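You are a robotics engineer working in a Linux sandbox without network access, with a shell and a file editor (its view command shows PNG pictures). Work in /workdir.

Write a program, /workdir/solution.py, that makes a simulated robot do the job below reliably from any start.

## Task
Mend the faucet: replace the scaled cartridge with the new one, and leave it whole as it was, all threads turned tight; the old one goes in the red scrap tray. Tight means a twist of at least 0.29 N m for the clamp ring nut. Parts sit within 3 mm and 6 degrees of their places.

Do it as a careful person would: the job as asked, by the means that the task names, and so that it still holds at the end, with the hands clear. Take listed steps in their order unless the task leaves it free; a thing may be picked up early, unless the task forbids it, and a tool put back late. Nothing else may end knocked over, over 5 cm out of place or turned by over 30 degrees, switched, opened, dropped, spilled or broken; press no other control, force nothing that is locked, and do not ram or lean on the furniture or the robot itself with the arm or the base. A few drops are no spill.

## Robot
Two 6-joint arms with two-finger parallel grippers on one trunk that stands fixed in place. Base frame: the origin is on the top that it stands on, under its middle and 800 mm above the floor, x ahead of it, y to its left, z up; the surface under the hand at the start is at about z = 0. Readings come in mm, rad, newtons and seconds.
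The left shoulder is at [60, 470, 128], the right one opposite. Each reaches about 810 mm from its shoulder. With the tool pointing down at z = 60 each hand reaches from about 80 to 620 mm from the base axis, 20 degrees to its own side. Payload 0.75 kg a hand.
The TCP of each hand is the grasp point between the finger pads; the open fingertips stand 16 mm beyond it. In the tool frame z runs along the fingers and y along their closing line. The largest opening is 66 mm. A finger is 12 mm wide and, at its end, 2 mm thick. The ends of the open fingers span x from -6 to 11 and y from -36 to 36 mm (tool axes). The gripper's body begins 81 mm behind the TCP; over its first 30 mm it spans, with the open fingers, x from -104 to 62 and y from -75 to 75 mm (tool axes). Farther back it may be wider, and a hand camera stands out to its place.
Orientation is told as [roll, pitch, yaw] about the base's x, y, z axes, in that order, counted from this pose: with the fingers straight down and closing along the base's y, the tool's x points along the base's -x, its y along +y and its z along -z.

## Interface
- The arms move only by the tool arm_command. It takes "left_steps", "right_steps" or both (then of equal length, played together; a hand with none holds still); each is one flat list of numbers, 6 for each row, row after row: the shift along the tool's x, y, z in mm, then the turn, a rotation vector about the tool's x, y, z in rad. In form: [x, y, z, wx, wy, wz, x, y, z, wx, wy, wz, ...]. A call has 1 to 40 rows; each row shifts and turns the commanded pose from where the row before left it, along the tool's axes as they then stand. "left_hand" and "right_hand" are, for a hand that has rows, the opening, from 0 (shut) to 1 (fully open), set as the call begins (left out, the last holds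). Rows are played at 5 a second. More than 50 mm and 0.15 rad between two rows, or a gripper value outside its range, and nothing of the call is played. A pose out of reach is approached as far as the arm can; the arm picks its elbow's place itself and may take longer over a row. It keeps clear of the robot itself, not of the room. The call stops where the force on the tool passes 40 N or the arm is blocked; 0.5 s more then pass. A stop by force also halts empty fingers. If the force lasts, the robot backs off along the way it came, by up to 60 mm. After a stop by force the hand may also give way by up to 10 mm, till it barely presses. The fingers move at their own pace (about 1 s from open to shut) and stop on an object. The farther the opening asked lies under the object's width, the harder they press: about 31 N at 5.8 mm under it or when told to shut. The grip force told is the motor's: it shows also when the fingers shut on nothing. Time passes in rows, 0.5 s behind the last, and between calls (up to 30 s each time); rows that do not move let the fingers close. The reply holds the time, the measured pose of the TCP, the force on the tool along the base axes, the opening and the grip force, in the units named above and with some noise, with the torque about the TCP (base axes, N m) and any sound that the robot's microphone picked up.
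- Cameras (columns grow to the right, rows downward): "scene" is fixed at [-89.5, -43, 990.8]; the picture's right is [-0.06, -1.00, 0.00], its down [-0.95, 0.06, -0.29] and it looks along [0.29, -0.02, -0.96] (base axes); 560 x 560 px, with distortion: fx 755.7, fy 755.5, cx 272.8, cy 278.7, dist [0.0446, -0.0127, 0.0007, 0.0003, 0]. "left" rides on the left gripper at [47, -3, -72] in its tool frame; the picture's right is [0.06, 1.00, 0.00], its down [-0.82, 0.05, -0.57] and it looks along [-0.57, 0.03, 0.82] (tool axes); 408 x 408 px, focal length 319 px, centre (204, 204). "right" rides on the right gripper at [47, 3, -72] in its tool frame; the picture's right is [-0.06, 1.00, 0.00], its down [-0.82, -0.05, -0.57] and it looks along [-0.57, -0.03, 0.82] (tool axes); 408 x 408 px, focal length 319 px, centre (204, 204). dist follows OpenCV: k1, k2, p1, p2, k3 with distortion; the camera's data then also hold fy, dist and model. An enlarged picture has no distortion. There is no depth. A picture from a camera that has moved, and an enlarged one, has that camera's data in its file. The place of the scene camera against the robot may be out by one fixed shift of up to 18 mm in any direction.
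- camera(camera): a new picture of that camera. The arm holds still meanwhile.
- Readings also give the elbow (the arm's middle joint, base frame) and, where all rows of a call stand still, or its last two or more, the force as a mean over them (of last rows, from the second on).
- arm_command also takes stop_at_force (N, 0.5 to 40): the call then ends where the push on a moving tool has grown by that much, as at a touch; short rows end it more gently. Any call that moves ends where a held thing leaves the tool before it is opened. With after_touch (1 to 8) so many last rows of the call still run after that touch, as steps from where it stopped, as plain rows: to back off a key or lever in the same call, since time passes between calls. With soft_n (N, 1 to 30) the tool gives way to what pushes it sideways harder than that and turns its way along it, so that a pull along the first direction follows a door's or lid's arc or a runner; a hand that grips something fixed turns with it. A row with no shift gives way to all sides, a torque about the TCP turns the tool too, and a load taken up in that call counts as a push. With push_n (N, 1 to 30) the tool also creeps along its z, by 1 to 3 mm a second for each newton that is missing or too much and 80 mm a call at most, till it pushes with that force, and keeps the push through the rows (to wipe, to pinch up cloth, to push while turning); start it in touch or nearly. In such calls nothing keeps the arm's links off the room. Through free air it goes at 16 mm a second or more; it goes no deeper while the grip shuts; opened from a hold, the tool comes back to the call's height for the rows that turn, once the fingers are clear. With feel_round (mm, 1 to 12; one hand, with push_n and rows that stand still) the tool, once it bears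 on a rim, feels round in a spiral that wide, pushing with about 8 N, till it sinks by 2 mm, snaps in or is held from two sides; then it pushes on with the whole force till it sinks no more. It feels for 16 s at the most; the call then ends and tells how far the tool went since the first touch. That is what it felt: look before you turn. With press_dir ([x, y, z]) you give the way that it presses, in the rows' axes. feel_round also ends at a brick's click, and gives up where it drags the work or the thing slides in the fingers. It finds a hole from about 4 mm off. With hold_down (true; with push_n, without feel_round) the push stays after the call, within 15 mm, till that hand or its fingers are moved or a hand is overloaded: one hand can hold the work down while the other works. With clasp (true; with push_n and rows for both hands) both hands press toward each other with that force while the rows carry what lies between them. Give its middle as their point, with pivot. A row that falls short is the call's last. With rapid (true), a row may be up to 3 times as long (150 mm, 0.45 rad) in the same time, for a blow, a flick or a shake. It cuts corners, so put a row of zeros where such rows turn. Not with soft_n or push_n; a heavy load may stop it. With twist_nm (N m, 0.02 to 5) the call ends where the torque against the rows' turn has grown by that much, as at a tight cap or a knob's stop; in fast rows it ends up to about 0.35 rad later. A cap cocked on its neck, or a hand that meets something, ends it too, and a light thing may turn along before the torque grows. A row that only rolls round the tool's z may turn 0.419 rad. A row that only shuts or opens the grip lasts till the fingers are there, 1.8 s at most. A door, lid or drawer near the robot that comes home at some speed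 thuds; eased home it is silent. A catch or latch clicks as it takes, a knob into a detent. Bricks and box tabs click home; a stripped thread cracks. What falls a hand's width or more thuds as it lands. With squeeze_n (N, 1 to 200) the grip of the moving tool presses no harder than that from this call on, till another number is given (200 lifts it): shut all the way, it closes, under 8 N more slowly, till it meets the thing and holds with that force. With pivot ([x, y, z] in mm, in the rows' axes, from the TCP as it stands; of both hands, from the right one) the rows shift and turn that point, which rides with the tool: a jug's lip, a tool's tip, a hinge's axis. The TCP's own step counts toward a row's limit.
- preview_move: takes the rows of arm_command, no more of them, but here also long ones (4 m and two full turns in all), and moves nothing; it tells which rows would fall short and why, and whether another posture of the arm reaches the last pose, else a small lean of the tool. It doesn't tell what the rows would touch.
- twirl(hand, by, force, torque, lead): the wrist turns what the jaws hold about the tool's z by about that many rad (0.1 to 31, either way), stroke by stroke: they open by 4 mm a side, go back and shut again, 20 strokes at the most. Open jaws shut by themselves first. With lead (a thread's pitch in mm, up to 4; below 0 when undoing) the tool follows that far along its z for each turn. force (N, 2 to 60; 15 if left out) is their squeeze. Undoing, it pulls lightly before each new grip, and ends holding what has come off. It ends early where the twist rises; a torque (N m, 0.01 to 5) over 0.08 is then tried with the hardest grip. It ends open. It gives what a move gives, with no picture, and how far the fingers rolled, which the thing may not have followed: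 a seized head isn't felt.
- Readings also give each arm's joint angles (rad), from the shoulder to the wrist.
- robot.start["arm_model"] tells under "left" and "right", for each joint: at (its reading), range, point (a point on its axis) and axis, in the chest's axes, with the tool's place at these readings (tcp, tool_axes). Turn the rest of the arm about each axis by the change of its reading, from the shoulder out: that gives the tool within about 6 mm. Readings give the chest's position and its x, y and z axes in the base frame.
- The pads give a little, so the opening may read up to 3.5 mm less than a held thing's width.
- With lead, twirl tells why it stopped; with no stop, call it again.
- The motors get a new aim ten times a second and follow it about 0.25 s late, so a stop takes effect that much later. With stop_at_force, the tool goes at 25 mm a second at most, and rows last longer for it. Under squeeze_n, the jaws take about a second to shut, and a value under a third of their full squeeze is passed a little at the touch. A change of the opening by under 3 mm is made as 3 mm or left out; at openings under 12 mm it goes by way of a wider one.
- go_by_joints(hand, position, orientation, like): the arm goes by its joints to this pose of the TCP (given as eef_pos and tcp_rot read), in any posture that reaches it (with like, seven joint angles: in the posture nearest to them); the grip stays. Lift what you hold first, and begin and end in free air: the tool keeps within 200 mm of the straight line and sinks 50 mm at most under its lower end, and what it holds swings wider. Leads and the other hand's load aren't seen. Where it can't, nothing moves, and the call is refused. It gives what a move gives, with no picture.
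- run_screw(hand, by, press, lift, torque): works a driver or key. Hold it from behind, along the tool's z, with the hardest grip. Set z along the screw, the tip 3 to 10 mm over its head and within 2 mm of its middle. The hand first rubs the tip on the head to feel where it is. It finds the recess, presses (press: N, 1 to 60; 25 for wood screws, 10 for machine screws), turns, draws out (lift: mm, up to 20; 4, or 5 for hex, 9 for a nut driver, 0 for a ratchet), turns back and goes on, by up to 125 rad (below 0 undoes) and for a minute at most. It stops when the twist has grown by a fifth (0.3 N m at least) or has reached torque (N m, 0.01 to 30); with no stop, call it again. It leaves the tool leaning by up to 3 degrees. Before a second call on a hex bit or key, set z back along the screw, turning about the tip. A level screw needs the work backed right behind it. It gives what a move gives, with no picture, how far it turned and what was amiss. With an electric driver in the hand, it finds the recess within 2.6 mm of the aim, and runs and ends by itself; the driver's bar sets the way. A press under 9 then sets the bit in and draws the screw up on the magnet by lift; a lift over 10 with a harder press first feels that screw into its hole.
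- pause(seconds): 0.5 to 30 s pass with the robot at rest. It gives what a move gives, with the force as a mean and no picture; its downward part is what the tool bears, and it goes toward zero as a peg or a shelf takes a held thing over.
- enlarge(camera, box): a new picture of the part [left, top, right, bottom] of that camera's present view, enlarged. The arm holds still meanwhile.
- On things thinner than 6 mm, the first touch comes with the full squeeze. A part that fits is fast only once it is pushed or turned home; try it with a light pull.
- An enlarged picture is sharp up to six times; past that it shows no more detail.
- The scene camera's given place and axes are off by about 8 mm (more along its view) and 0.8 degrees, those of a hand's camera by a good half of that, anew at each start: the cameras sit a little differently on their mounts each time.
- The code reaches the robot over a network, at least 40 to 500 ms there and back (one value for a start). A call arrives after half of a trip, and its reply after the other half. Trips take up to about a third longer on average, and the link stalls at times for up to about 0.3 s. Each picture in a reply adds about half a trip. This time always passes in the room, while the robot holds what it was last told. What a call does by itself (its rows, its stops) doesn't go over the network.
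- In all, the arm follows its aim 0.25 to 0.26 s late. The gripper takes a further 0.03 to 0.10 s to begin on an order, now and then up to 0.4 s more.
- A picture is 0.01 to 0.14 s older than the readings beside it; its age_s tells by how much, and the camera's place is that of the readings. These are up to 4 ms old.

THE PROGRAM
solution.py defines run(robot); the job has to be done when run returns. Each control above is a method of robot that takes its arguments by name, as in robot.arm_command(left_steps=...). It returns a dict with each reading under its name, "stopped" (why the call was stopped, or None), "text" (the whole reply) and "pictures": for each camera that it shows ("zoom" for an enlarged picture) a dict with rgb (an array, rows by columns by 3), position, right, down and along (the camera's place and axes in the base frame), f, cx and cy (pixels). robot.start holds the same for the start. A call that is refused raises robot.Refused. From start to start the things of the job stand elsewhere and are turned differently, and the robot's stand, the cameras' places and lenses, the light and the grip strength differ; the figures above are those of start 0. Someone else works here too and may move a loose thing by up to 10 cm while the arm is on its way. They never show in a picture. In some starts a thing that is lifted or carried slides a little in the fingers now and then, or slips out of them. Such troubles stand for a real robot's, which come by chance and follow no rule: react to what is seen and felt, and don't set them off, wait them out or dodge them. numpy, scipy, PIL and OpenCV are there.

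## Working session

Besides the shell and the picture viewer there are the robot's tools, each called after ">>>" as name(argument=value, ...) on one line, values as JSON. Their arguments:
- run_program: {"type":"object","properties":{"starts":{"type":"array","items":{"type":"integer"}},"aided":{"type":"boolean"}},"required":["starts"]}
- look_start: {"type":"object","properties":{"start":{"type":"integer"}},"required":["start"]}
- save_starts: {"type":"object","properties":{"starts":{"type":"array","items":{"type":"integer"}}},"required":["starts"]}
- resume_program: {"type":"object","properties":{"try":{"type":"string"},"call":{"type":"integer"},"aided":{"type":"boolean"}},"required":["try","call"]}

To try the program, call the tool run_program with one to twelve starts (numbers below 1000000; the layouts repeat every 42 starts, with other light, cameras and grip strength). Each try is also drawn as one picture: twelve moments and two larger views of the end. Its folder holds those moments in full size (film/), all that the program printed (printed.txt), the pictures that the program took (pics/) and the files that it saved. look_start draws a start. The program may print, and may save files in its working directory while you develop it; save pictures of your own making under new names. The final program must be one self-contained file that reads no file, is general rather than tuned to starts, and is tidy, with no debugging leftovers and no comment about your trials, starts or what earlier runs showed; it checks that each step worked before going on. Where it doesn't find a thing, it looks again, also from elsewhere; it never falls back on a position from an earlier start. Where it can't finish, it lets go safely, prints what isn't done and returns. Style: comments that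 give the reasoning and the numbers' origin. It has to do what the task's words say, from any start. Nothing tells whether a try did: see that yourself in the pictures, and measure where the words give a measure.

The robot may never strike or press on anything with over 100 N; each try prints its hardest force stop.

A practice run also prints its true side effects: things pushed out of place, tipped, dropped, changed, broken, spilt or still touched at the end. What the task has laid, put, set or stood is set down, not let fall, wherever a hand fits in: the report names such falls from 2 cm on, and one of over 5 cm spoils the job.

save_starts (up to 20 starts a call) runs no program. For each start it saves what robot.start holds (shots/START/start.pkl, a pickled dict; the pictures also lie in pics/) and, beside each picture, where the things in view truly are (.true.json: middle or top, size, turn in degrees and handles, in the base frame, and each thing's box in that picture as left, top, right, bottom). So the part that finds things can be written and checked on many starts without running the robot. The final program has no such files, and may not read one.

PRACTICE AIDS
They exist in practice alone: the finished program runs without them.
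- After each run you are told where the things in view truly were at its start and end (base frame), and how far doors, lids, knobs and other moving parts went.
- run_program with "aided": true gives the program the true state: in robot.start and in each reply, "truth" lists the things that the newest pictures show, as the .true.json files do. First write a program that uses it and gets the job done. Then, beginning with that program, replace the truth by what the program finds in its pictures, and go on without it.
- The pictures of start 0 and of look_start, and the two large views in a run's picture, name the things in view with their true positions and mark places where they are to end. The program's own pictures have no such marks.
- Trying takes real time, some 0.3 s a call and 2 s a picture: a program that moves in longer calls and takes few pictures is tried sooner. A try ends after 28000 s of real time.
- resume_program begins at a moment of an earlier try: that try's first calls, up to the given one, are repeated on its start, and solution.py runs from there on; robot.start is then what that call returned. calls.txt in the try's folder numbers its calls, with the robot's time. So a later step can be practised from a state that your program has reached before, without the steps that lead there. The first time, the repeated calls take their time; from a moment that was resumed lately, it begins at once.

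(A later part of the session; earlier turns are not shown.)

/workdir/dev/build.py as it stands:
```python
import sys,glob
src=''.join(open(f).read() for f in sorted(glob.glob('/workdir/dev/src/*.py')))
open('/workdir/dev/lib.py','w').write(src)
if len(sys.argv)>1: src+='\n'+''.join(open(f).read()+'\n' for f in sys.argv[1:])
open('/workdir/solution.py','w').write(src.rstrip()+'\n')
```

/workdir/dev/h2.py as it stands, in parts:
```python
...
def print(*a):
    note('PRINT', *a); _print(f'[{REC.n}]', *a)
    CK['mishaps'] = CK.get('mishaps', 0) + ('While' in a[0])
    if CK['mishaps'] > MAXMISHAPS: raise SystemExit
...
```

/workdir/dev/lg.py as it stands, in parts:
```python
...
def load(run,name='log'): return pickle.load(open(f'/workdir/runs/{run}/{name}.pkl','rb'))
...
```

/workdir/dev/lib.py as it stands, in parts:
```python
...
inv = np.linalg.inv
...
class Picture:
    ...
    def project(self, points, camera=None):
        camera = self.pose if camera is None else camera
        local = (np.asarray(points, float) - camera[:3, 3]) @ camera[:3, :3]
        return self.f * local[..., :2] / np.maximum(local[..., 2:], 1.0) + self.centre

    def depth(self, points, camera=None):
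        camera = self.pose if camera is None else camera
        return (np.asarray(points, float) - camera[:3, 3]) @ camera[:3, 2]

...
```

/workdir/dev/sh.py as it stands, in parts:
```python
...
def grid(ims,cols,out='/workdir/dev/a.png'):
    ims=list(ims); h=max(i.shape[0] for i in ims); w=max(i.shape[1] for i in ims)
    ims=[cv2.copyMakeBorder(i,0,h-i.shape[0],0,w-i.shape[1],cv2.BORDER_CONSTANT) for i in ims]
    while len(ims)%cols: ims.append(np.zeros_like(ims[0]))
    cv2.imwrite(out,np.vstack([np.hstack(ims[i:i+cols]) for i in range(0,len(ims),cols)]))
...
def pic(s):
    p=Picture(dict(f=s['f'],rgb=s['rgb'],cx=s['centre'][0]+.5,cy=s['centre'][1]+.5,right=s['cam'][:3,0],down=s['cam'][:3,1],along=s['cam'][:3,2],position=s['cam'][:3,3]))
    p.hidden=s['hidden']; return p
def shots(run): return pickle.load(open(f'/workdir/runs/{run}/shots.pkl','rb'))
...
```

```bash
cd /workdir; cat dev/src/60_job.py; cat dev/h2.py
```

```text
# ---------------------------------------------------------------------------------------------
# The job
# ---------------------------------------------------------------------------------------------

STEM_TOP, BORE_TOP = 135.0, 94.0
THREAD = 19.0               # rad from the nut's seat to the end of its thread
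LEAD = 1.5 / (2 * math.pi)  # mm per rad
STROKE = 2.45               # the wrist rolls this far either way, well inside its range
TIGHT = 0.29                # N m, as the task has it
TWIST = 0.38                # aimed at, for the reading's noise of 0.03; the fingers hold about 0.55


class Job(Workplace):
    """The steps. Each can be begun again from wherever a mishap has left things."""

    def __init__(self, robot):
        super().__init__(robot)
        self.nut_rise = 0.0         # over its seat, along the thread
        self.nut_yaw = 0.0          # of the hand that turns it
        self.nut_turned = 0.0       # since it was put on
        self.nut_astray = False     # it missed the thread, and has to be put on anew

    def set_up(self):
        for arm in self.arms:
            self.park(arm)
            arm.model = None
        bench = self.find_board()
        self.pole.pose = inv(bench)
        for arm in self.arms:
            self.calibrate(arm, bench)
        # Each camera has the robot's own place only to a centimetre; their mean is better.
        benches = np.mean([bench] + [arm.model.bench() for arm in self.arms], 0)
        self.pole.pose = inv(flat_pose(benches[0, 3], benches[1, 3], heading(benches)))

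    # Taking and putting

    def approach(self, part, plan):
        """Brings the open hand over a part and looks. Returns whether it is where the plan had it."""
        self.travel(plan.arm, self.hover(plan.arm, part.pose @ plan.grasp, self.around(part, part.pose)))
        picture = plan.arm.view().picture
        return self.confirm_faucet(picture) if part in self.mounted else self.confirm(part, picture)

    def take(self, part, plan):
        """Grips a part as planned. Returns False if it is not where the plan had it."""
        arm, before = plan.arm, part.pose
        if not self.approach(part, plan):
            return False
        goal = part.pose @ plan.grasp
        if norm(gap(part.pose, before)[:3]) > 3:
            arm.move(part.pose @ inv(before) @ arm.tool())
        arm.grip(opened(plan.width))
        arm.move(goal, 8.0)
        if arm.tool()[2, 3] < goal[2, 3] + 5:
            arm.settle(goal)
            arm.grip(0)
        # A square stem that is met askew reads up to 4.5 mm wider.
        if not -2.5 < arm.opening - plan.width < (5.5 if plan.width < 10 else 4.5):
            part.lost = part not in self.mounted
            raise Mishap("the fingers did not close on the %s" % part.name)
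        # The pads centre the part and square it up; along them it stays where it stood.
        planned = inv(plan.grasp)
        arm.hold(part, nudged(planned, gap(inv(arm.tool()) @ part.pose, planned) * [1, 0, 1, 0, 1, 0]))
        return True

    def let_go(self, arm):
        """Opens the fingers no wider than needed, and draws the hand back."""
        bodies = self.obstacles() if arm.load is None else self.around(arm.load, arm.load.pose)
        arm.relax()
        arm.grip(opened(arm.opening))
        tool = arm.tool()
        for back in (self.hover(arm, tool, bodies), shifted(tool, z=45), shifted(tool, z=25)):
            if back is not None and arm.line(tool, back, arm.q) is not None:
                arm.move(back, 10.0)
                break
        arm.grip(FULL_OPENING)

    def set_down(self, part, plan):
        arm = plan.arm
        goal = plan.target @ inv(arm.grasp)
        self.travel(arm, shifted(goal, z=14))
        arm.slide(shifted(goal, z=-7), 1.5)
        if arm.tool()[2, 3] > goal[2, 3] + 12:
            raise Mishap("something is in the way under the %s" % part.name)
        touched = part.pose
        self.let_go(arm)
        part.pose = shifted(plan.target, *(touched - plan.target)[:2, 3])
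        self.confirm(part, arm.view().picture)

    def fetch(self, part, targets):
        """Gets a part in hand so that it can reach one of the poses that targets() lists.

        Where no one grasp serves, the part is set down on the way and taken anew."""
        def standing():
            return self.spots(part, part.postures[part is self.handle])

        def by_way_of(stops, onward):
            return first(plan for plan in self.plans(part, part.pose, stops) if first(self.plans(part, plan.target, onward())))

        lug_at = None
        for _ in range(10):
            if part.lost:
                self.search(part)
            plan = direct = first(self.plans(part, part.pose, targets()))
            if plan is None:
                plan = by_way_of(standing(), targets)
            if plan is None and lies(part.pose):
                plan = by_way_of(self.spots(part, part.postures[-1]), standing)
            if plan is None:
                raise Mishap("no arm can take the %s where it should go" % part.name)
            if plan.arm.load is not part:
                if part is self.new and direct and not lies(part.pose) and part.pose is not lug_at:
                    if self.approach(part, plan):
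                        self.find_lug(plan.arm)
                        lug_at = part.pose
                    continue
                if not self.take(part, plan):
                    continue
            if part in self.mounted:
                self.pull_off(plan.arm, part)
            elif direct:
                return plan
            else:
                self.set_down(part, plan)
        raise Mishap("the %s could not be got hold of" % part.name)

    def pull_off(self, arm, part):
        """Handle and dome pop off with 2 to 6 N. The nut is unscrewed, and then lifts freely."""
        if part is self.nut:
            self.unscrew(arm)
        elif not arm.slide(shifted(arm.tool(), z=10), 14):
            raise Mishap("the %s does not come off" % part.name)
        top = BORE_TOP if part is self.old else STEM_TOP
        arm.move(shifted(self.seat_of(part), z=top + 6 - part.seat) @ self.turned_as(part) @ inv(arm.grasp), 8.0)
        self.mounted.remove(part)

    def turned_as(self, part):
        return flat_pose(0, 0, heading(part.pose) - heading(self.faucet.pose))

    # The nut

    def turn_nut(self, arm, angle, lift=0.0):
        """Turns the hand about the faucet's axis, following the thread if it holds the nut."""
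        start = shifted(self.seat_of(self.nut), z=self.nut.grip - PAD[2] + self.nut_rise)
        lead = LEAD if arm.load is not None else 0.0
        steps = np.linspace(0, angle, int(abs(angle) / 0.13) + 2)[1:]
        path = [arm.q]
        for step in steps:
            goal = down_pose(*start[:3, 3] + UP * lead * step, self.nut_yaw + step) @ pose(np.eye(3), -PAD)
            path.append(arm.solve(goal, path[-1]))
            if path[-1] is None:
                raise Mishap("the %s arm cannot turn the nut" % arm.side)
        self.nut_yaw += angle
        self.nut_rise = np.clip(self.nut_rise + lead * angle, 0, LEAD * THREAD)
        arm.follow(path[1:], arm.give(lift))
        return goal

    def regrip_nut(self, arm, roll):
        """Lets go of the nut, winds the wrist to a roll, and grips again."""
        arm.relax()
        arm.grip(self.nut.width + 12)
        self.nut_yaw = heading(arm.tool())
        arm.settle(self.turn_nut(arm, roll - arm.roll()))
        arm.grip(0)
        if abs(arm.opening - self.nut.width) > 2.5:
            raise Mishap("the fingers did not close on the nut")
        arm.hold(self.nut, inv(arm.tool()) @ shifted(self.seat_of(self.nut), z=self.nut_rise))

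    def unscrew(self, arm):
        for _ in range(9):
            self.regrip_nut(arm, -STROKE)
            self.turn_nut(arm, 2 * STROKE, 1.0)
            if self.nut_rise > LEAD * THREAD * 0.7 and arm.slide(shifted(arm.tool(), z=9), 5):
                return
        raise Mishap("the nut does not come off")

    def tighten(self):
        """Screws the nut down, at the end in steps too short for the twist to outgrow the grip.

        The twist reading includes the wrist's friction, which the free run down the thread shows."""
        if self.nut_astray:
            self.put_on(self.nut)
        plan = first(self.plans(self.nut, self.nut.pose, [self.nut.pose]))
        if plan is None or not self.take(self.nut, plan):
            raise Mishap("the nut is not within reach where it was")
        arm, free, twist, seated = plan.arm, [0.15] * 3, 0.0, False
        self.regrip_nut(arm, STROKE)
        while twist < TWIST and self.nut_turned < 2 * THREAD:
            if arm.roll() < -STROKE + 0.2:
                self.regrip_nut(arm, STROKE)
            step = 0.04 if seated else 0.18 if self.nut_turned > THREAD - 2.5 else 0.58
            self.turn_nut(arm, -step, -3.0 if self.nut_turned < 2 * math.pi else -1.0)
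            self.nut_turned += step
            twist = arm.twist - np.median(free)
            if twist < 0.15:
                free.append(arm.twist)
            else:
                seated = self.nut_turned > THREAD - 2.5
                if twist > TIGHT:       # at rest the friction fades from the reading, which adds a margin
                    twist = np.mean([arm.twist, arm.wait().twist, arm.wait().twist]) - np.median(free)
        self.let_go(arm)
        self.nut_astray = not THREAD - 4 < self.nut_turned < 2 * THREAD
        if self.nut_astray:
            raise Mishap("the nut stopped after %.1f turns, not 3" % (self.nut_turned / (2 * math.pi)))
        self.nut.pose = self.seat_of(self.nut)
        print("The nut is tight: %.2f N m after %.1f turns." % (twist, self.nut_turned / (2 * math.pi)))

    # The steps

    def ready_spare(self):
        """Makes sure of the new cartridge and the tray before anything is taken apart."""
        picture = self.overhead()
        for thing in (self.tray, self.new):
            if thing.lost and not self.spot(thing, picture):
                self.search(thing)
        while self.new.lost or lies(self.new.pose):
            self.set_down(self.new, self.fetch(self.new, lambda: self.spots(self.new, np.eye(4))))

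    def lay_aside(self, part):
        def places():
            if part is self.handle and self.is_free(part, HANDLE_AT_REST):
                yield HANDLE_AT_REST
            yield from self.spots(part, part.postures[part is self.handle])

        self.set_down(part, self.fetch(part, places))

    def is_free(self, part, where):
        return all(np.isinf(thing.lift(apply(where, part.bulk), 15.0)).all() for thing in self.known(part))

    def scrap(self):
        """Sets the scaled cartridge down in the middle of the tray, as it stands or lies."""
        def places():
            posture = self.old.postures[lies(self.old.pose)]
            middle = apply(posture, self.old.middle)
            for yaw in TURNS:
                yield flat_pose(*self.tray.pose[:2, 3], bearing(self.old.pose) + yaw, BOARD_TOP + TRAY_FLOOR) @ shifted(posture, -middle[0], -middle[1])

        for _ in range(6):
            if self.tray.lost:
                self.search(self.tray)
            if self.is_scrapped():
                return
            plan = self.fetch(self.old, places)
            self.travel(plan.arm, shifted(plan.target, z=40) @ inv(plan.arm.grasp))
            if self.confirm(self.tray, plan.arm.view().picture):
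                self.set_down(self.old, plan)
        raise Mishap("the scaled cartridge is not in the tray")

    def is_scrapped(self):
        return not self.holder(self.old) and not self.old.lost and self.level(self.old.centre()) == BOARD_TOP + TRAY_FLOOR

    def put_on(self, part):
        """Lowers a part onto the faucet. Dome and handle are pushed till they are heard to snap."""
        plan = self.fetch(part, lambda: [self.seat_of(part) @ self.turned_as(part) if part is self.nut else self.seat_of(part)])
        arm, yaw = plan.arm, inv(self.seat_of(part)) @ plan.target
        if norm(part.pose[:2, 3] - self.faucet.pose[:2, 3]) > 30:
            arm.move(shifted(arm.tool(), z=22))
            self.confirm_grasp(arm, arm.view().picture)
        above = (BORE_TOP if part is self.new else STEM_TOP) + 7 - part.seat
        self.travel(arm, shifted(self.seat_of(part), z=above) @ yaw @ inv(arm.grasp))
        picture = arm.view().picture
        if not self.confirm_faucet(picture):
            raise Mishap("the faucet is no longer where it stood")
        self.confirm_grasp(arm, picture)
        goal = self.seat_of(part) @ yaw @ inv(arm.grasp)
        arm.settle(shifted(goal, z=above), arm.grasp[:3, 3])
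        snaps = part in (self.dome, self.handle)
        home = LEAD * THREAD if part is self.nut else 0.0
        for _ in range(4):
            arm.slide(shifted(goal, z=-7), 3, 5.0, "snap")
            if arm.tool()[2, 3] < goal[2, 3] + home + 4:
                break
            arm.feel(goal)
        else:
            raise Mishap("the %s sticks %.0f mm over its seat" % (part.name, arm.tool()[2, 3] - goal[2, 3]))
        if snaps and "snap" not in arm.sounds:
            arm.slide(shifted(goal, z=-7), 16, 5.0, "snap")
            if "snap" not in arm.sounds:
                raise Mishap("the %s does not snap home" % part.name)
        self.let_go(arm)
        self.mounted.append(part)
        part.pose = shifted(self.seat_of(part), z=home)
        if part is self.nut:
            self.nut_rise, self.nut_turned, self.nut_astray = home, 0.0, False

    def finish(self):
        """Takes the hands away, and looks once more that the scaled cartridge is in the tray."""
        picture = self.overhead()
        for thing in (self.tray, self.old):
            if not thing.lost:
                self.confirm(thing, picture)
            if thing.lost:
                self.search(thing)
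        self.scrap()
        for arm in self.arms:
            self.park(arm)

    def recover(self):
        """After a mishap: a hand keeps only what is loose, and else opens and draws back."""
        for arm in self.arms:
            if arm.parked or arm.model is None:
                continue
            if arm.load in self.mounted or (arm.load is None and arm.opening < FULL_OPENING - 2):
                self.let_go(arm)
            else:
                arm.relax()
        for part in self.mounted:
            part.pose, part.lost = shifted(self.seat_of(part), z=self.nut_rise * (part is self.nut)), False

    def give_up(self):
        """Sets down what a hand still holds, and takes the hands away, each as far as it can."""
        for arm in self.arms:
            with contextlib.suppress(Mishap, self.robot.Refused):
                self.recover()
                part = arm.load
                if part is not None:
                    plan = first(self.plans(part, part.pose, self.spots(part, part.postures[lies(part.pose)])))
                    if plan is not None:
                        self.set_down(part, plan)
            with contextlib.suppress(Mishap, self.robot.Refused):
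                if arm.load is not None:        # no free place is in reach: straight down, then
                    arm.slide(shifted(arm.tool(), z=-arm.tool()[2, 3]), 1.5)
                    self.let_go(arm)
            with contextlib.suppress(Mishap, self.robot.Refused):
                self.park(arm)


def run(robot):
    job = Job(robot)
    steps = [("find the faucet", job.set_up),
             ("find the new cartridge and the tray", job.ready_spare),
             ("take off the handle", lambda: job.lay_aside(job.handle)),
             ("take off the dome cover", lambda: job.lay_aside(job.dome)),
             ("take off the clamp ring nut", lambda: job.lay_aside(job.nut)),
             ("put the scaled cartridge in the tray", job.scrap),
             ("put in the new cartridge", lambda: job.put_on(job.new)),
             ("put on the clamp ring nut", lambda: job.put_on(job.nut)),
             ("tighten the clamp ring nut", job.tighten),
             ("put on the dome cover", lambda: job.put_on(job.dome)),
             ("put on the handle", lambda: job.put_on(job.handle)),
             ("take the hands away and check the tray", job.finish)]
    for index, (name, step) in enumerate(steps):
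        for attempt in range(5):
            try:
                if attempt:
                    job.recover()
                step()
                break
            except (Mishap, robot.Refused) as mishap:
                print("While trying to %s: %s." % (name, mishap))
        else:
            job.give_up()
            print("Not done: " + "; ".join(name for name, _ in steps[index:]) + ".")
            return
    print("The faucet is mended.")


# ---- development harness ----
import pickle, os, time, sys, types, traceback
np.set_printoptions(precision=1, suppress=True, linewidth=220)
LOG, TRACE, SHOTS, CK = [], [], [], {}
class Rec:
    def __init__(s, robot, n=0):
        s._r = robot; s.start = robot.start; s.Refused = robot.Refused; s.n = n; s.last = robot.start; s.truth = {}; s.fresh = {}
        for t in robot.start.get('truth') or []: s.truth[t['name']] = t
    def __getattr__(s, name):
        if name.startswith('_'): raise AttributeError(name)
        f = getattr(s._r, name)
        def g(**k):
            s.n += 1
            t0 = time.time()
            try: r = f(**k)
            except s.Refused as e: note('REFUSED', name, e); raise
            if 'clock' in r: s.last = r
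            if r.get('truth'): s.fresh = {t['name']: t for t in r['truth']}; s.truth.update(s.fresh)
            LOG.append(dict(n=s.n, real=time.time() - t0, name=name, args=k, r={a: b for a, b in r.items() if a != 'pictures'}))
            if r.get('heard'): note('heard', r['heard'])
            if r.get('stopped'): note('STOPPED', r['stopped'])
            if r.get('clock', 0) > MAXCLOCK: note('ABORT clock'); raise SystemExit
            return r
        return g
    def __reduce__(s): return (dict, ())
REC = JOB = None
def note(*a):
    TRACE.append(f"{REC.n:4d} {REC.last.get('clock', 0):5.0f} " + ' '.join(str(x) for x in a))
def P(T): return 'None' if T is None else f"{T[:3,3].round(1)} b{bearing(T)*57.3:.0f} t{tilt_of(T)*57.3:.0f}"
def TL(T): return f"{T[:3,3].round(1)} y{heading(T)*57.3:.0f} l{180-tilt_of(T)*57.3:.1f}"
NAMES = {'handle': 'faucet handle', 'scrap tray': 'red scrap tray', 'faucet': 'faucet body'}
def TR(th):
    t = REC.fresh.get(NAMES.get(th.name, th.name))
    if t is None or JOB.pole.pose is None: return ''
    o = np.round(inv(JOB.pole.pose)[:2, 3] / 50) * 50
    return f"| true c{np.array(t['centre']) - [*o, 0]} b{wrap(math.radians(t['yaw'] + 90))*57.3:.0f} t{t['tilt']} (mine c{apply(th.pose, th.middle).round(1)})"
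def patch(cls, name, after=None, before=None):
    f = getattr(cls, name)
    def g(self, *a, **k):
        if before: before(self, *a, **k)
        r = f(self, *a, **k)
        if after: after(self, r, *a, **k)
        return r
    setattr(cls, name, g)
def shot(tag, p, **k):
    SHOTS.append(dict(n=REC.n, tag=tag, rgb=p.rgb.astype(np.uint8), f=p.f, centre=p.centre, cam=p.pose.copy(), hidden=p.hidden.copy(), truth=REC.fresh,
        things={t.name: (t.pose, t.lost) for t in JOB.things}, pole=JOB.pole.pose, **k))
_fit = fit_pose; LASTFIT = [None, 0]
def fit_pose(*a, **k):
    LASTFIT[:] = r = _fit(*a, **k); return r
_bp = best_posture; SPOTQ = []
def best_posture(*a):
    r = _bp(*a); SPOTQ.append(round(float(r[1]), 2)); return r
_qo = quality_of; LASTQ = [0]
def quality_of(*a):
    LASTQ[0] = r = _qo(*a); return r
_align = align; LASTAL = [0]
def align(*a, **k):
    r = _align(*a, **k); LASTAL[0] = (len(r), int((np.abs(r[:, 0]) < 46).sum())); return r
_print = print
def print(*a):
    note('PRINT', *a); _print(f'[{REC.n}]', *a)
    CK['mishaps'] = CK.get('mishaps', 0) + ('While' in a[0])
    if CK['mishaps'] > MAXMISHAPS: raise SystemExit
def AS(a): return f"{a.side[0]} {TL(a.tool())} w{a.opening:.1f} F{a.force} M{a.twist}"
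def install():
    W = Workplace
    patch(W, 'calibrate', lambda s, r, a, b: note('calib', a.side, f'misfit {a.model.misfit():.3f}', [len(v.edges[0]) for v in a.model.views], 'off', (a.model.x[:6]*1000).round(), 'mount', a.model.x[6:9], 'bench', P(a.model.bench()), 'told', P(b)))
    patch(W, 'confirm', lambda s, r, t, p: note('confirm', t.name, r, f'q{LASTFIT[1]:.2f}', P(t.pose), 'LOST' * t.lost, TR(t)), lambda s, t, p: shot('confirm ' + t.name, p))
    patch(W, 'spot', lambda s, r, t, p: note('spot', t.name, r, 'q', SPOTQ[:], SPOTQ.clear() or P(t.pose), TR(t) if t.pose is not None else ''), lambda s, t, p: shot('spot ' + t.name, p))
    patch(W, 'confirm_faucet', lambda s, r, p: note('faucet', r, LASTAL[0], P(s.faucet.pose), TR(s.faucet)), lambda s, p: shot('faucet', p))
    patch(W, 'find_lug', lambda s, r, a: note('lug', f'q{LASTFIT[1]:.2f}', P(s.new.pose), TR(s.new)))
    def cg0(s, a, p): CK['g'] = a.load.pose; shot('grasp ' + a.load.name, p, tool=a.tool())
    patch(W, 'confirm_grasp', lambda s, r, a, p: note('grasp', a.load.name, f'q{LASTQ[0]:.2f}>{LASTFIT[1]:.2f}', 'step', gap(LASTFIT[0], CK['g']) * [1, 1, 1, 57.3, 57.3, 57.3], 'USED' * (a.load.pose is not CK['g']), TR(a.load)), cg0)
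    patch(Job, 'take', lambda s, r, t, pl: note('take', t.name, r, AS(pl.arm), 'grip', REC.last[pl.arm.side + '_finger_force'], 'to', P(pl.target)))
    patch(Job, 'let_go', None, lambda s, a: note('let_go', AS(a)))
    patch(Job, 'turn_nut', lambda s, r, a, ang, lift=0: note('turn', f'{ang:.2f}', AS(a)) if abs(ang) not in (0.18, 0.58) or a.twist > 0.27 else None)
    patch(Arm, 'slide', lambda a, r, g, *k, **kw: note('slide', r, f'goal {g[2,3]:.1f}', AS(a)))
    patch(Arm, 'feel', lambda a, r, g: note('feel', AS(a)))
    patch(Arm, 'settle', lambda a, r, g, point=PAD, within=0: note('settle', (apply(a.tool(), point) - apply(g, point)).round(1), AS(a)))
    def follow(a, r, path, extra=0.0):
        if len(path) > 3 and np.ndim(extra) == 0: note('  follow', len(path), 'miss', gap(a.tool(), a.model.tool(path[-1]))[:3], AS(a))
    patch(Arm, 'follow', follow)
    init = Job.__init__
    def make(self, robot):
        global JOB
        JOB = self
        if RESUME: self.__dict__.update(RESUME.__dict__); self.robot = robot; [setattr(a, 'robot', robot) for a in self.arms]
        else: init(self, robot); self.faucet.name = 'faucet'; self.faucet.middle = np.array([0, -25., 50])
    Job.__init__ = make
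    for name in STEPS:
        def wrapstep(name=name, f=getattr(Job, name)):
            def g(self, *a):
                key = name + ''.join('_' + x.name.split()[0] for x in a)
                if RESUME and not CK.get('on'):
                    if key != CK['from']: return
                    CK['on'] = True
                elif key not in CK:
                    CK[key] = 1; _register()
                    for arm in self.arms:
                        if arm.model: arm.model.views = []; arm.model.fingers = arm.model.fingers and (1,)
                    pickle.dump((REC.n, self), open(f'ck_{key}.pkl', 'wb'))
                note('==', key)
                if key == STOP_AT: raise SystemExit
                return f(self, *a)
            return g
        setattr(Job, name, wrapstep())
STEPS = ['set_up', 'ready_spare', 'lay_aside', 'scrap', 'put_on', 'tighten', 'finish']
def _register():
    m = types.ModuleType('lib'); m.__dict__.update(globals()); sys.modules['lib'] = m
    for v in list(globals().values()):
        if isinstance(v, type) and v.__module__ in ('<run_path>', 'solution', '__main__', 'builtins') and v.__name__ in globals() and v not in (dict, list):
            try: v.__module__ = 'lib'
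            except TypeError: pass
MAXCLOCK = 1600; MAXMISHAPS = 5; RESUME = None; FROM = None; STOP_AT = None
_run = run
def run(robot):
    global REC, RESUME
    n = 0
    if FROM:
        _register(); n, RESUME = pickle.load(open(f'/workdir/runs/{FROM[0]}/ck_{FROM[1]}.pkl', 'rb')); CK['from'] = FROM[1]
    REC = Rec(robot, n); install(); t = time.process_time()
    try: _run(REC)
    except SystemExit: pass
    except Exception: note(traceback.format_exc()); _print(traceback.format_exc()[-900:])
    finally:
        note('cpu', round(time.process_time() - t))
        open('trace.txt', 'w').write('\n'.join(TRACE) + '\n'); pickle.dump(LOG, open('log.pkl', 'wb')); pickle.dump(SHOTS, open('shots.pkl', 'wb'))
```

```bash
cd /workdir; cat dev/sh.py dev/v.py dev/drops.py
```

```text
import sys,pickle; sys.path.insert(0,'/workdir/dev')
from lib import *
np.set_printoptions(precision=2,suppress=True,linewidth=200)
def grid(ims,cols,out='/workdir/dev/a.png'):
    ims=list(ims); h=max(i.shape[0] for i in ims); w=max(i.shape[1] for i in ims)
    ims=[cv2.copyMakeBorder(i,0,h-i.shape[0],0,w-i.shape[1],cv2.BORDER_CONSTANT) for i in ims]
    while len(ims)%cols: ims.append(np.zeros_like(ims[0]))
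    cv2.imwrite(out,np.vstack([np.hstack(ims[i:i+cols]) for i in range(0,len(ims),cols)]))
class FakeW(Workplace):
    def __init__(s,shot):
        import lib
        old=lib.Arm; lib.Arm=lambda *a:None
        Workplace.__init__(s,None); lib.Arm=old
        s.faucet.name='faucet'
        for t in s.things: t.pose,t.lost=shot['things'][t.name]
        s.pole.pose=shot['pole']; s.arms=[]
    def named(s,n): return [t for t in s.things if t.name==n][0]
def pic(s):
    p=Picture(dict(f=s['f'],rgb=s['rgb'],cx=s['centre'][0]+.5,cy=s['centre'][1]+.5,right=s['cam'][:3,0],down=s['cam'][:3,1],along=s['cam'][:3,2],position=s['cam'][:3,3]))
    p.hidden=s['hidden']; return p
def shots(run): return pickle.load(open(f'/workdir/runs/{run}/shots.pkl','rb'))
PAL=np.array([[0,0,0],[200,200,200],[255,0,0],[0,200,255],[0,0,255],[140,90,40],[0,0,0]])
def classes(p): return (p.colours[...,:6]@PAL[:6]).clip(0,255).astype(np.uint8)
def draw(p,th=None,T=None,gain=1.5,txt=''):
    im=np.clip(p.rgb*gain,0,255).astype(np.uint8)[...,::-1].copy()
    if th is not None and T is not None:
        pix=p.project(apply(T,th.points))
        for a,b in zip(th.ends,th.ends[1:]): cv2.polylines(im,[cv2.convexHull(np.rint(np.clip(pix[a:b],-2000,2000)*16).astype(np.int32))],True,(0,255,0),1,cv2.LINE_AA,4)
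    cv2.putText(im,txt,(3,12),0,0.45,(0,255,255)); return im
if __name__=='__main__':
    S=shots(sys.argv[1]); ns=[int(x) for x in sys.argv[2:] if x.isdigit()]; ims=[]; seen=set()
    for s in S:
        if s['n'] in ns and s['n'] not in seen:
            seen.add(s['n']); p=pic(s); W=FakeW(s); name=s['tag'].split(' ',1)[-1]; th=W.named(name)
            ims.append(draw(p,th,th.pose,txt=f"{s['n']} {s['tag']}"))
            if '-c' in sys.argv: ims.append(classes(p))
    grid(ims,4 if len(ims)>3 else len(ims))
"""v.py run:n[:name] ... : picture with my pose, and its classes"""
from t10 import *
ims=[]
for a in sys.argv[1:]:
    if a[0]=='-': continue
    r,n,*name=a.split(':'); r=r if '_' in r else '030_start'+r
    s=[s for s in shots(r) if s['n']==int(n)][0]; p=pic(s); W=FakeW(s); th=W.named(name[0] if name else s['tag'].split(' ',1)[-1])
    ims.append(cv2.resize(draw(p,th if hasattr(th,'points') and '-n' not in sys.argv else None,th.pose,txt=f"{r[-3:]} {n} {s['tag']} bb{p.board_blue:.2f}"),(408,408)))
    if '-c' in sys.argv: ims.append(cv2.resize(classes(p),(408,408)))
grid(ims,min(4,len(ims)))

# ---- dataset of fallen parts (development only) ----
def look_around_dev(job, point, tag):
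    n = 0
    for arm in sorted(job.arms, key=lambda a: norm(apply(job.pole.pose, a.chain.shoulder) - point)):
        for yaw in (2.2, 0.75, -0.75, -2.2):
            for up in (80, 115, 150, 185):
                goal = down_pose(*point + UP * up, yaw - arm.sign * math.pi / 2)
                goal = goal @ pose(np.eye(3), [0.55 * (up + 72) - 47, 0, 0])
                if arm.solve(goal, None, SPARE) is not None and job.is_clear(shifted(goal, z=-10), FULL_OPENING, job.obstacles()):
                    try: job.travel(arm, goal)
                    except Mishap: continue
                    shot(tag, arm.view().picture); n += 1
                    break
        if n >= 3: break
def drop_run(robot):
    job = Job(robot); rng = np.random.default_rng(int(abs(robot.start['left_eef_pos'][0]) * 1000 + robot.start['pictures']['scene']['rgb'].sum() % 9973))
    job.set_up(); picture = job.overhead(); shot('overhead faucet', picture)
    for thing in (job.tray, job.new):
        if not job.spot(thing, picture): job.search(thing)
    look_around_dev(job, job.new.centre(), 'stand new cartridge')
    for part in (job.handle, job.dome, job.nut, job.old, job.new):
        try:
            if part is job.new:
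                job.find_lug = lambda arm: None; job.confirm = lambda t, p: True
                plan = job.fetch(part, lambda: [job.seat_of(part)] + [job.seat_of(part) @ flat_pose(0, 0, y) for y in TURNS])
                goal = shifted(plan.target, z=45) @ inv(plan.arm.grasp)
            else:
                tg = (lambda: [flat_pose(*job.tray.pose[:2, 3], 0, 13)]) if part is job.old else (lambda: itertools.chain([HANDLE_AT_REST] * (part is job.handle), job.spots(part, np.eye(4))))
                plan = job.fetch(part, tg); goal = shifted(plan.target, z=14) @ inv(plan.arm.grasp)
            arm = plan.arm; path = job.way(arm, goal)
            dist = np.array([norm((arm.model.tool(q) @ arm.grasp)[:2, 3]) for q in path])
            want = rng.uniform(22 if part is not job.new and part is not job.old else 0, 105)
            k = int(np.abs(dist - want).argmin()) + 1
            arm.follow(path[:k]); shot('grasp ' + part.name, arm.view().picture, tool=arm.tool())
            note('DROP', part.name, P(part.pose))
            arm.load = None; part.lost = True
            arm.play([q + arm.lag(q, arm.way) for q in (path[k:k + 3] or path[-1:] * 2)], **{arm.side + '_hand': 1.0})
        except Mishap as e:
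            note('MISHAP', e); job.recover()
            if not part.lost: continue
            if part in job.mounted: job.mounted.remove(part)
        arm = [a for a in job.arms if not a.parked][0]
        try: arm.move(shifted(arm.tool(), z=max(0, 190 - arm.tool()[2, 3])))
        except Mishap: pass
        name = NAMES.get(part.name, part.name); REC.truth.pop(name, None)
        shot('after ' + part.name, arm.view().picture)
        for i, picture in enumerate(job.survey(part.pose[:3, 3], True)):
            shot('survey ' + part.name, picture)
            if i >= 2 and name in REC.truth: break
        t = REC.truth.get(name)
        if t is None: note('GONE', part.name); continue
        c = np.array(t['centre']) - [*np.round(inv(job.pole.pose)[:2, 3] / 50) * 50, 0]
        note('FELL', part.name, c, t['yaw'], t['tilt'], t['foot_top_z'])
        look_around_dev(job, c + np.r_[rng.normal(0, 5, 2), 0], 'look ' + part.name)
        if norm(c[:2]) < 45 and c[2] > 70 and part is not job.new:
            note('ON FAUCET')
            if part is not job.old: job.mounted[:] = []; break
    for arm in job.arms: job.park(arm)
_run = drop_run; MAXCLOCK = 1300; STEPS = []
```

```bash
cd /workdir; python3 dev/build.py; python3 - <<'P'
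import pickle,glob,sys
sys.path.insert(0,'dev')
for r in sorted(glob.glob('runs/031_start*')):
    S=pickle.load(open(r+'/shots.pkl','rb'))
    out=[]
    last=None
    for s in S:
        if s['tag'].startswith('look'):
            nm=s['tag'][5:]
            key={'handle':'faucet handle'}.get(nm,nm)
            t=s['truth'].get(key)
            if t and nm!=last:
                out.append(f"{s['n']}:{nm.split()[0]} t{t['tilt']} z{t['centre'][2]:.0f}")
                last=nm
    print(r[14:],len(S),' | '.join(out))
P
```

```text
104 55 77:handle t1 z23 | 109:dome t19 z35 | 184:clamp t0 z20 | 223:scaled t0 z60 | 258:new t90 z27
114 58 90:handle t0 z23 | 125:dome t9 z85 | 203:clamp t90 z25 | 237:scaled t0 z131 | 266:new t0 z60
118 61 94:handle t123 z25 | 129:dome t161 z31 | 202:clamp t126 z49 | 236:scaled t0 z98 | 270:new t90 z28
120 53 71:handle t90 z32 | 102:dome t23 z37 | 184:clamp t0 z20 | 221:scaled t72 z37 | 254:new t3 z106
85 46 77:handle t65 z18 | 110:dome t0 z27 | 209:scaled t82 z32 | 238:new t0 z131
86 55 76:handle t16 z17 | 108:dome t180 z27 | 185:clamp t0 z20 | 219:scaled t61 z116 | 248:new t0 z46
88 56 78:handle t177 z19 | 112:dome t0 z27 | 188:clamp t180 z20 | 226:scaled t87 z28 | 257:new t3 z106
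89 60 92:handle t34 z21 | 128:dome t180 z27 | 211:clamp t116 z35 | 248:scaled t0 z98 | 281:new t90 z25
92 55 75:handle t177 z19 | 109:dome t164 z30 | 185:clamp t152 z30 | 220:scaled t65 z38 | 247:new t0 z46
93 57 85:handle t16 z17 | 115:dome t180 z27 | 189:clamp t180 z20 | 224:scaled t0 z60 | 275:new t0 z46
95 53 76:handle t0 z23 | 105:dome t180 z27 | 178:clamp t0 z20 | 214:scaled t90 z26 | 240:new t0 z46
96 27 74:handle t0 z23 | 106:dome t177 z20
```

```bash
cd /workdir/dev; cat > m1.py <<'P'
"""m1.py run:n ... : crops of the look shots around the true place"""
from sh import *
NAMES = {'handle': 'faucet handle', 'scrap tray': 'red scrap tray', 'faucet': 'faucet body'}
def cases():
    import glob
    for r in sorted(glob.glob('/workdir/runs/031_start*')):
        S=pickle.load(open(r+'/shots.pkl','rb')); groups={}
        for s in S:
            if s['tag'].startswith(('look','stand')): groups.setdefault(s['tag'],[]).append(s)
        for tag,g in groups.items():
            nm=tag.split(' ',1)[1]; t=[s['truth'].get(NAMES.get(nm,nm)) for s in g]; t=[x for x in t if x]
            if not t: continue
            t=t[0]; o=np.round(inv(g[0]['pole'])[:2,3]/50)*50
            yield r.split('start')[1],tag,nm,g,np.array(t['centre'])-[*o,0],t,S
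def crop(s,c,size=200,mm=130,gain=1.5):
    p=pic(s); px=p.project(c); span=mm*p.f/p.depth(c); k=size/span
    M=np.array([[k,0,size/2-k*px[0]],[0,k,size/2-k*px[1]]])
    return cv2.warpAffine(np.clip(s['rgb'][...,::-1]*gain,0,255).astype(np.uint8),M,(size,size),flags=cv2.INTER_CUBIC),M
if __name__=='__main__':
    ims=[]
    for run,tag,nm,g,c,t,S in cases():
        if tag.startswith(sys.argv[1]) and (len(sys.argv)<3 or run in sys.argv[2:]):
            for s in (g*2)[:4]:
                im,_=crop(s,c,mm=130 if 'handle' in tag else 100); cv2.putText(im,f"{run} {s['n']} t{t['tilt']}",(2,11),0,0.4,(0,255,255)); ims.append(im)
    grid(ims,8)
P
python3 m1.py "look dome" 104 118 120 85 86 92 96 114
```

```text
(no output)
```

View /workdir/dev/a.png

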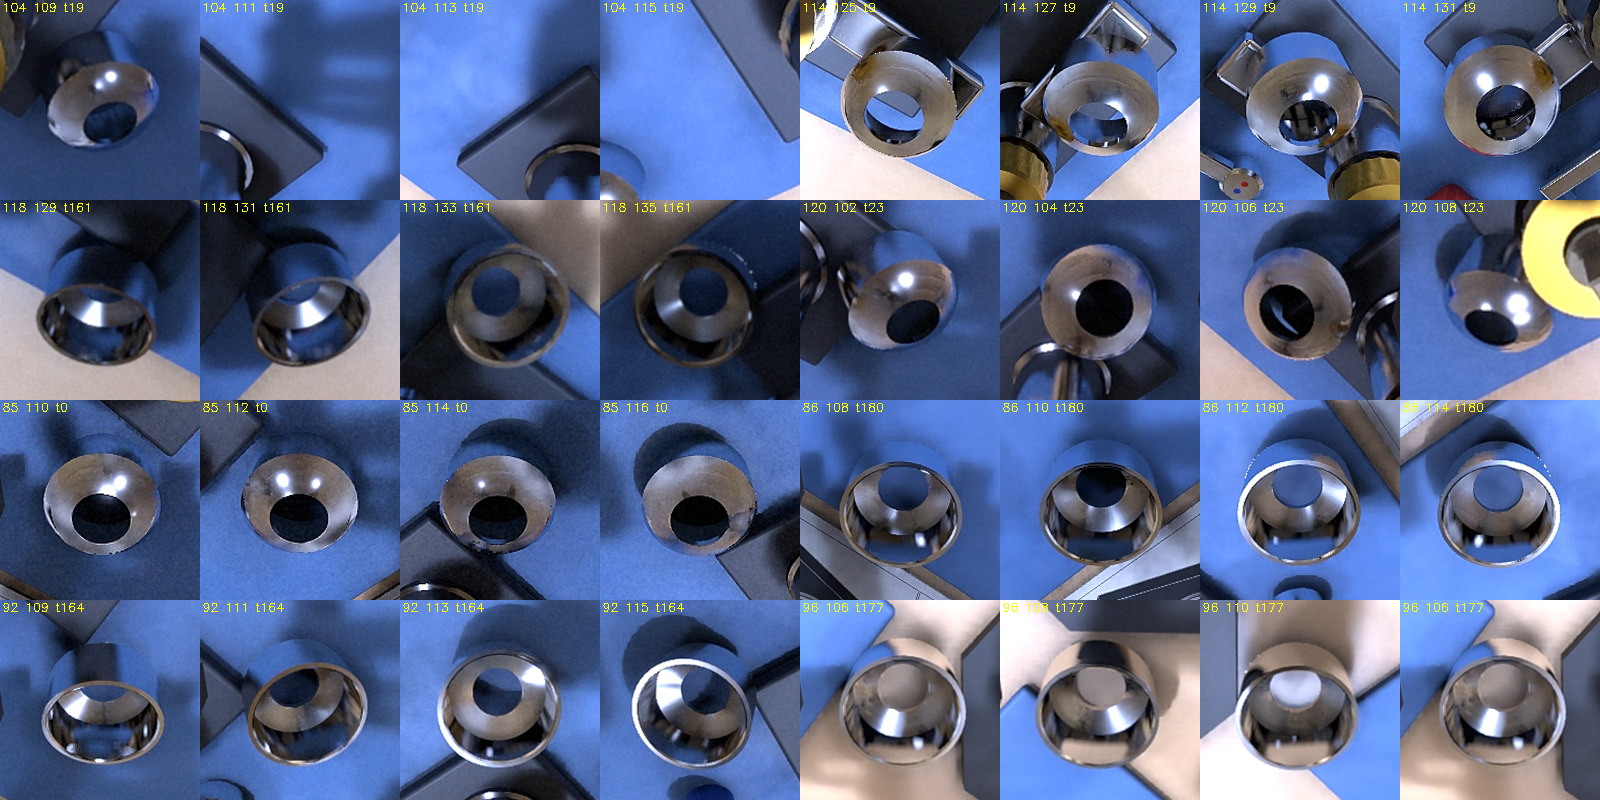

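>>> run_program(starts=[75])

```text
start 75: the program ran to its end; ended at 843 s after 449 calls; force stops 0; side effects: none; picture: runs/032_start75/film.png
truly, at the start (base frame, mm): new cartridge middle [56.0, 55.0, 16.0], turned 75.0 degrees; dome cover middle [200.0, -50.0, 102.0], turned -90.0 degrees; faucet handle middle [200.0, -84.0, 136.0], turned -90.0 degrees; scrap top [300.0, -280.0, 13.0], turned -90.0 degrees; bathroom cleaner spray trigger middle [423.0, 535.0, 225.0], turned to -0.0 degrees (shut 0.0, open 20.0); glass cleaner spray trigger middle [463.0, 415.0, 225.0], turned to -0.0 degrees (shut 0.0, open 20.0); wall soap dispenser push pad middle [506.0, 640.0, 262.0], slid to -0.0 (shut 0.0, open 12.0); mug middle [300.0, 470.0, 48.0], turned 0.0 degrees; bathroom cleaner spray middle [460.0, 535.0, 135.0], turned 0.0 degrees; glass cleaner spray middle [500.0, 415.0, 135.0], turned 0.0 degrees; red scrap tray middle [300.0, -280.0, 23.0], turned -90.0 degrees; faucet body middle [200.0, -78.0, 52.0], turned -90.0 degrees; faucet leaflet middle [483.0, -60.0, 133.0], turned -90.0 degrees; sponge middle [270.0, 670.0, 16.0]; measuring jug middle [470.0, 270.0, 73.0], turned 140.0 degrees; blue work board middle [240.0, -60.0, 13.0], turned -90.0 degrees
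truly, at the end (base frame, mm): dome cover middle [200.0, -50.0, 102.0], turned -90.0 degrees; faucet handle middle [200.0, -83.0, 136.0], turned -89.0 degrees; scaled cartridge middle [303.0, -282.0, 50.0], turned -90.0 degrees; scrap top [300.0, -280.0, 13.0], turned -90.0 degrees; glass cleaner spray trigger middle [463.0, 415.0, 225.0], turned to -0.0 degrees (shut 0.0, open 20.0); mug middle [300.0, 470.0, 48.0], turned 0.0 degrees; check stamp middle [400.0, -460.0, 35.0], turned -90.0 degrees; bathroom cleaner spray middle [460.0, 535.0, 135.0], turned 0.0 degrees; cleaning check card middle [230.0, -540.0, 0.0], turned -88.0 degrees; red scrap tray middle [300.0, -280.0, 23.0], turned -90.0 degrees; glass cleaner spray middle [500.0, 415.0, 135.0], turned 0.0 degrees; wall soap dispenser push pad middle [506.0, 640.0, 262.0], slid to -0.0 (shut 0.0, open 12.0); new toilet roll middle [510.0, -370.0, 57.0], turned 0.0 degrees; measuring jug middle [470.0, 270.0, 73.0], turned 140.0 degrees; sponge middle [270.0, 670.0, 16.0]; faucet body middle [200.0, -78.0, 52.0], turned -90.0 degrees
truly, parts that move: bathroom cleaner spray trigger turns from 0 (shut) to 20 (open) degrees: -0 at the start, -0 to -0 on the way, -0 at the end; glass cleaner spray trigger turns from 0 (shut) to 20 (open) degrees: -0 at the start, -0 to -0 on the way, -0 at the end; wall soap dispenser push pad slides from 0 (shut) to 12 (open) mm: -0 at the start, -0 to -0 on the way, -0 at the end; ink pad lid turns from 0 (shut) to 180 (open) degrees: 180 at the start, 180 to 180 on the way, 180 at the end
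The nut is tight: 0.46 N m after 3.0 turns.
The faucet is mended.
```

```bash
cd /workdir/dev; python3 m1.py "look handle" 118 120 85 86 88 89; cp a.png b.png; python3 m1.py "look clamp" 114 118 88 89 92 86
```

```text
(no output)
```

View /workdir/dev/b.png

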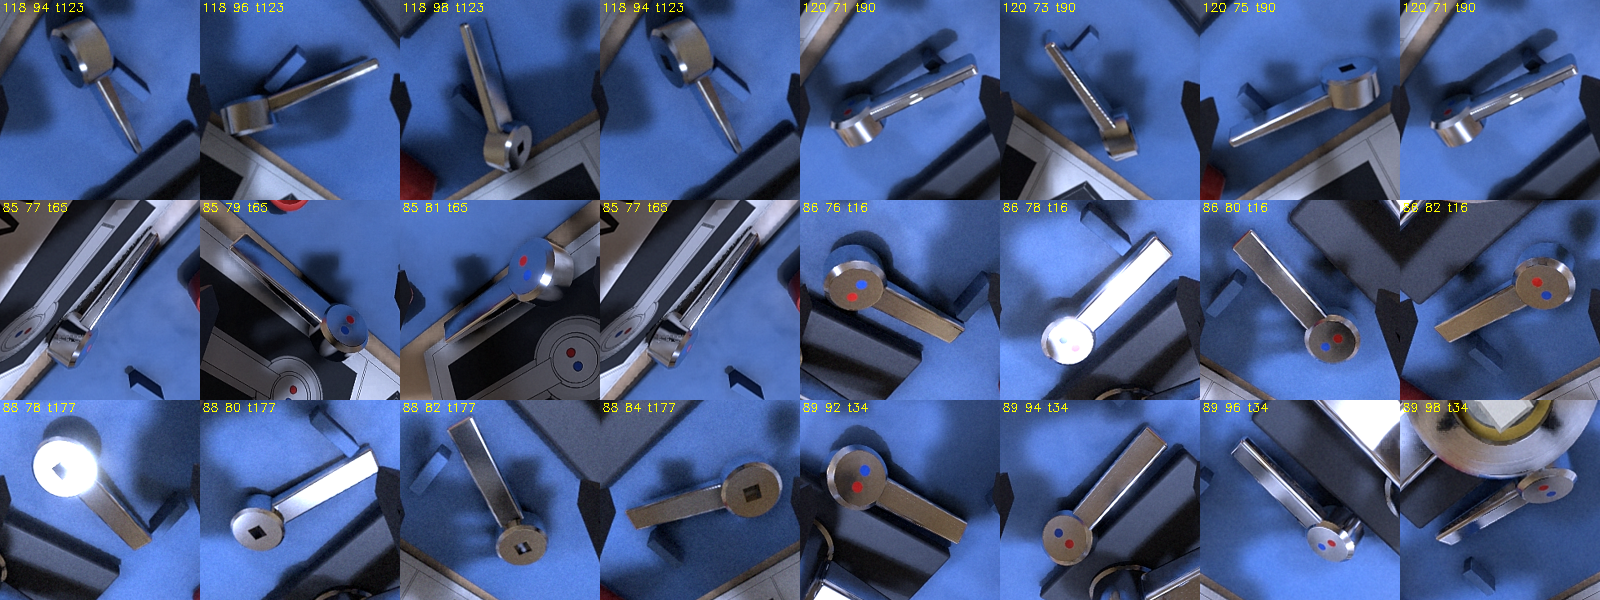

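View /workdir/dev/a.png

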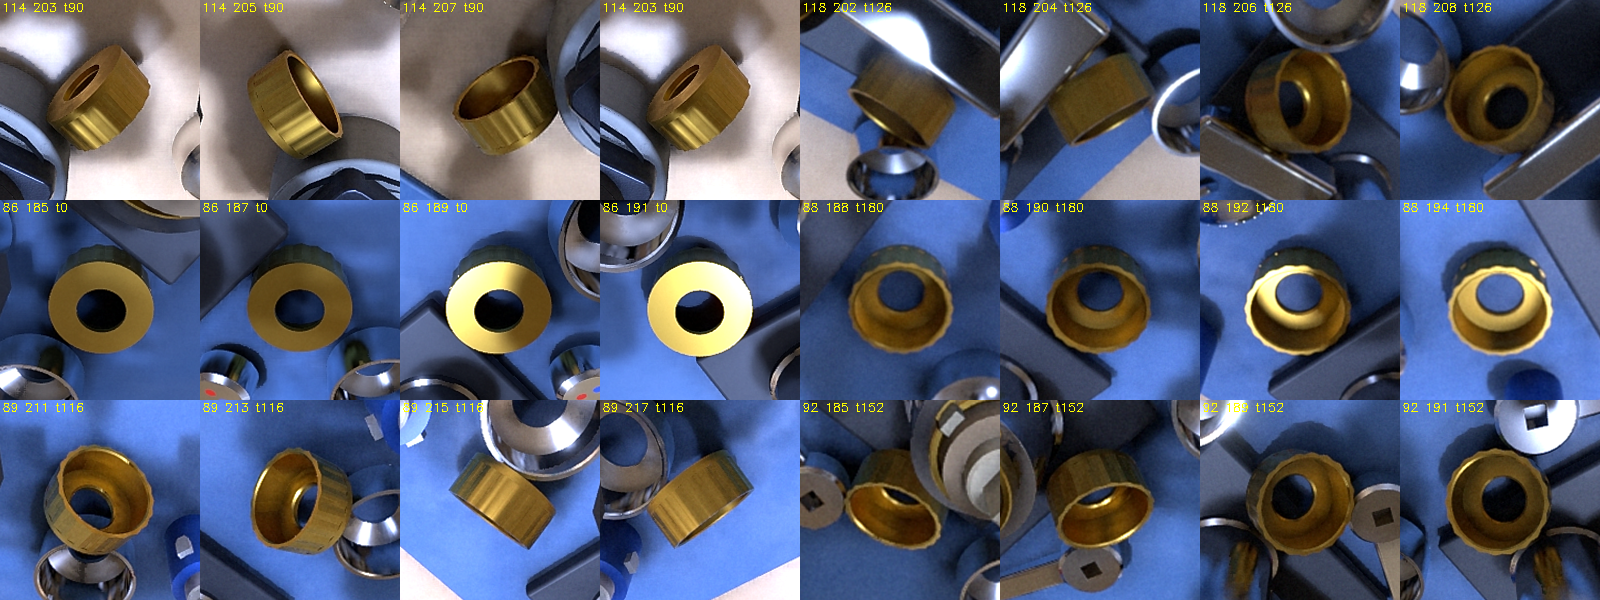

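```bash
cd /workdir/dev; python3 m1.py "look new" 104 118 120 85 89 114; cp a.png b.png; python3 m1.py "look scaled" 120 85 86 88 95 104; python3 -c "
import cv2,numpy as np
cv2.imwrite('a.png',np.vstack([cv2.imread('b.png'),cv2.imread('a.png')]))"
```

```text
(no output)
```

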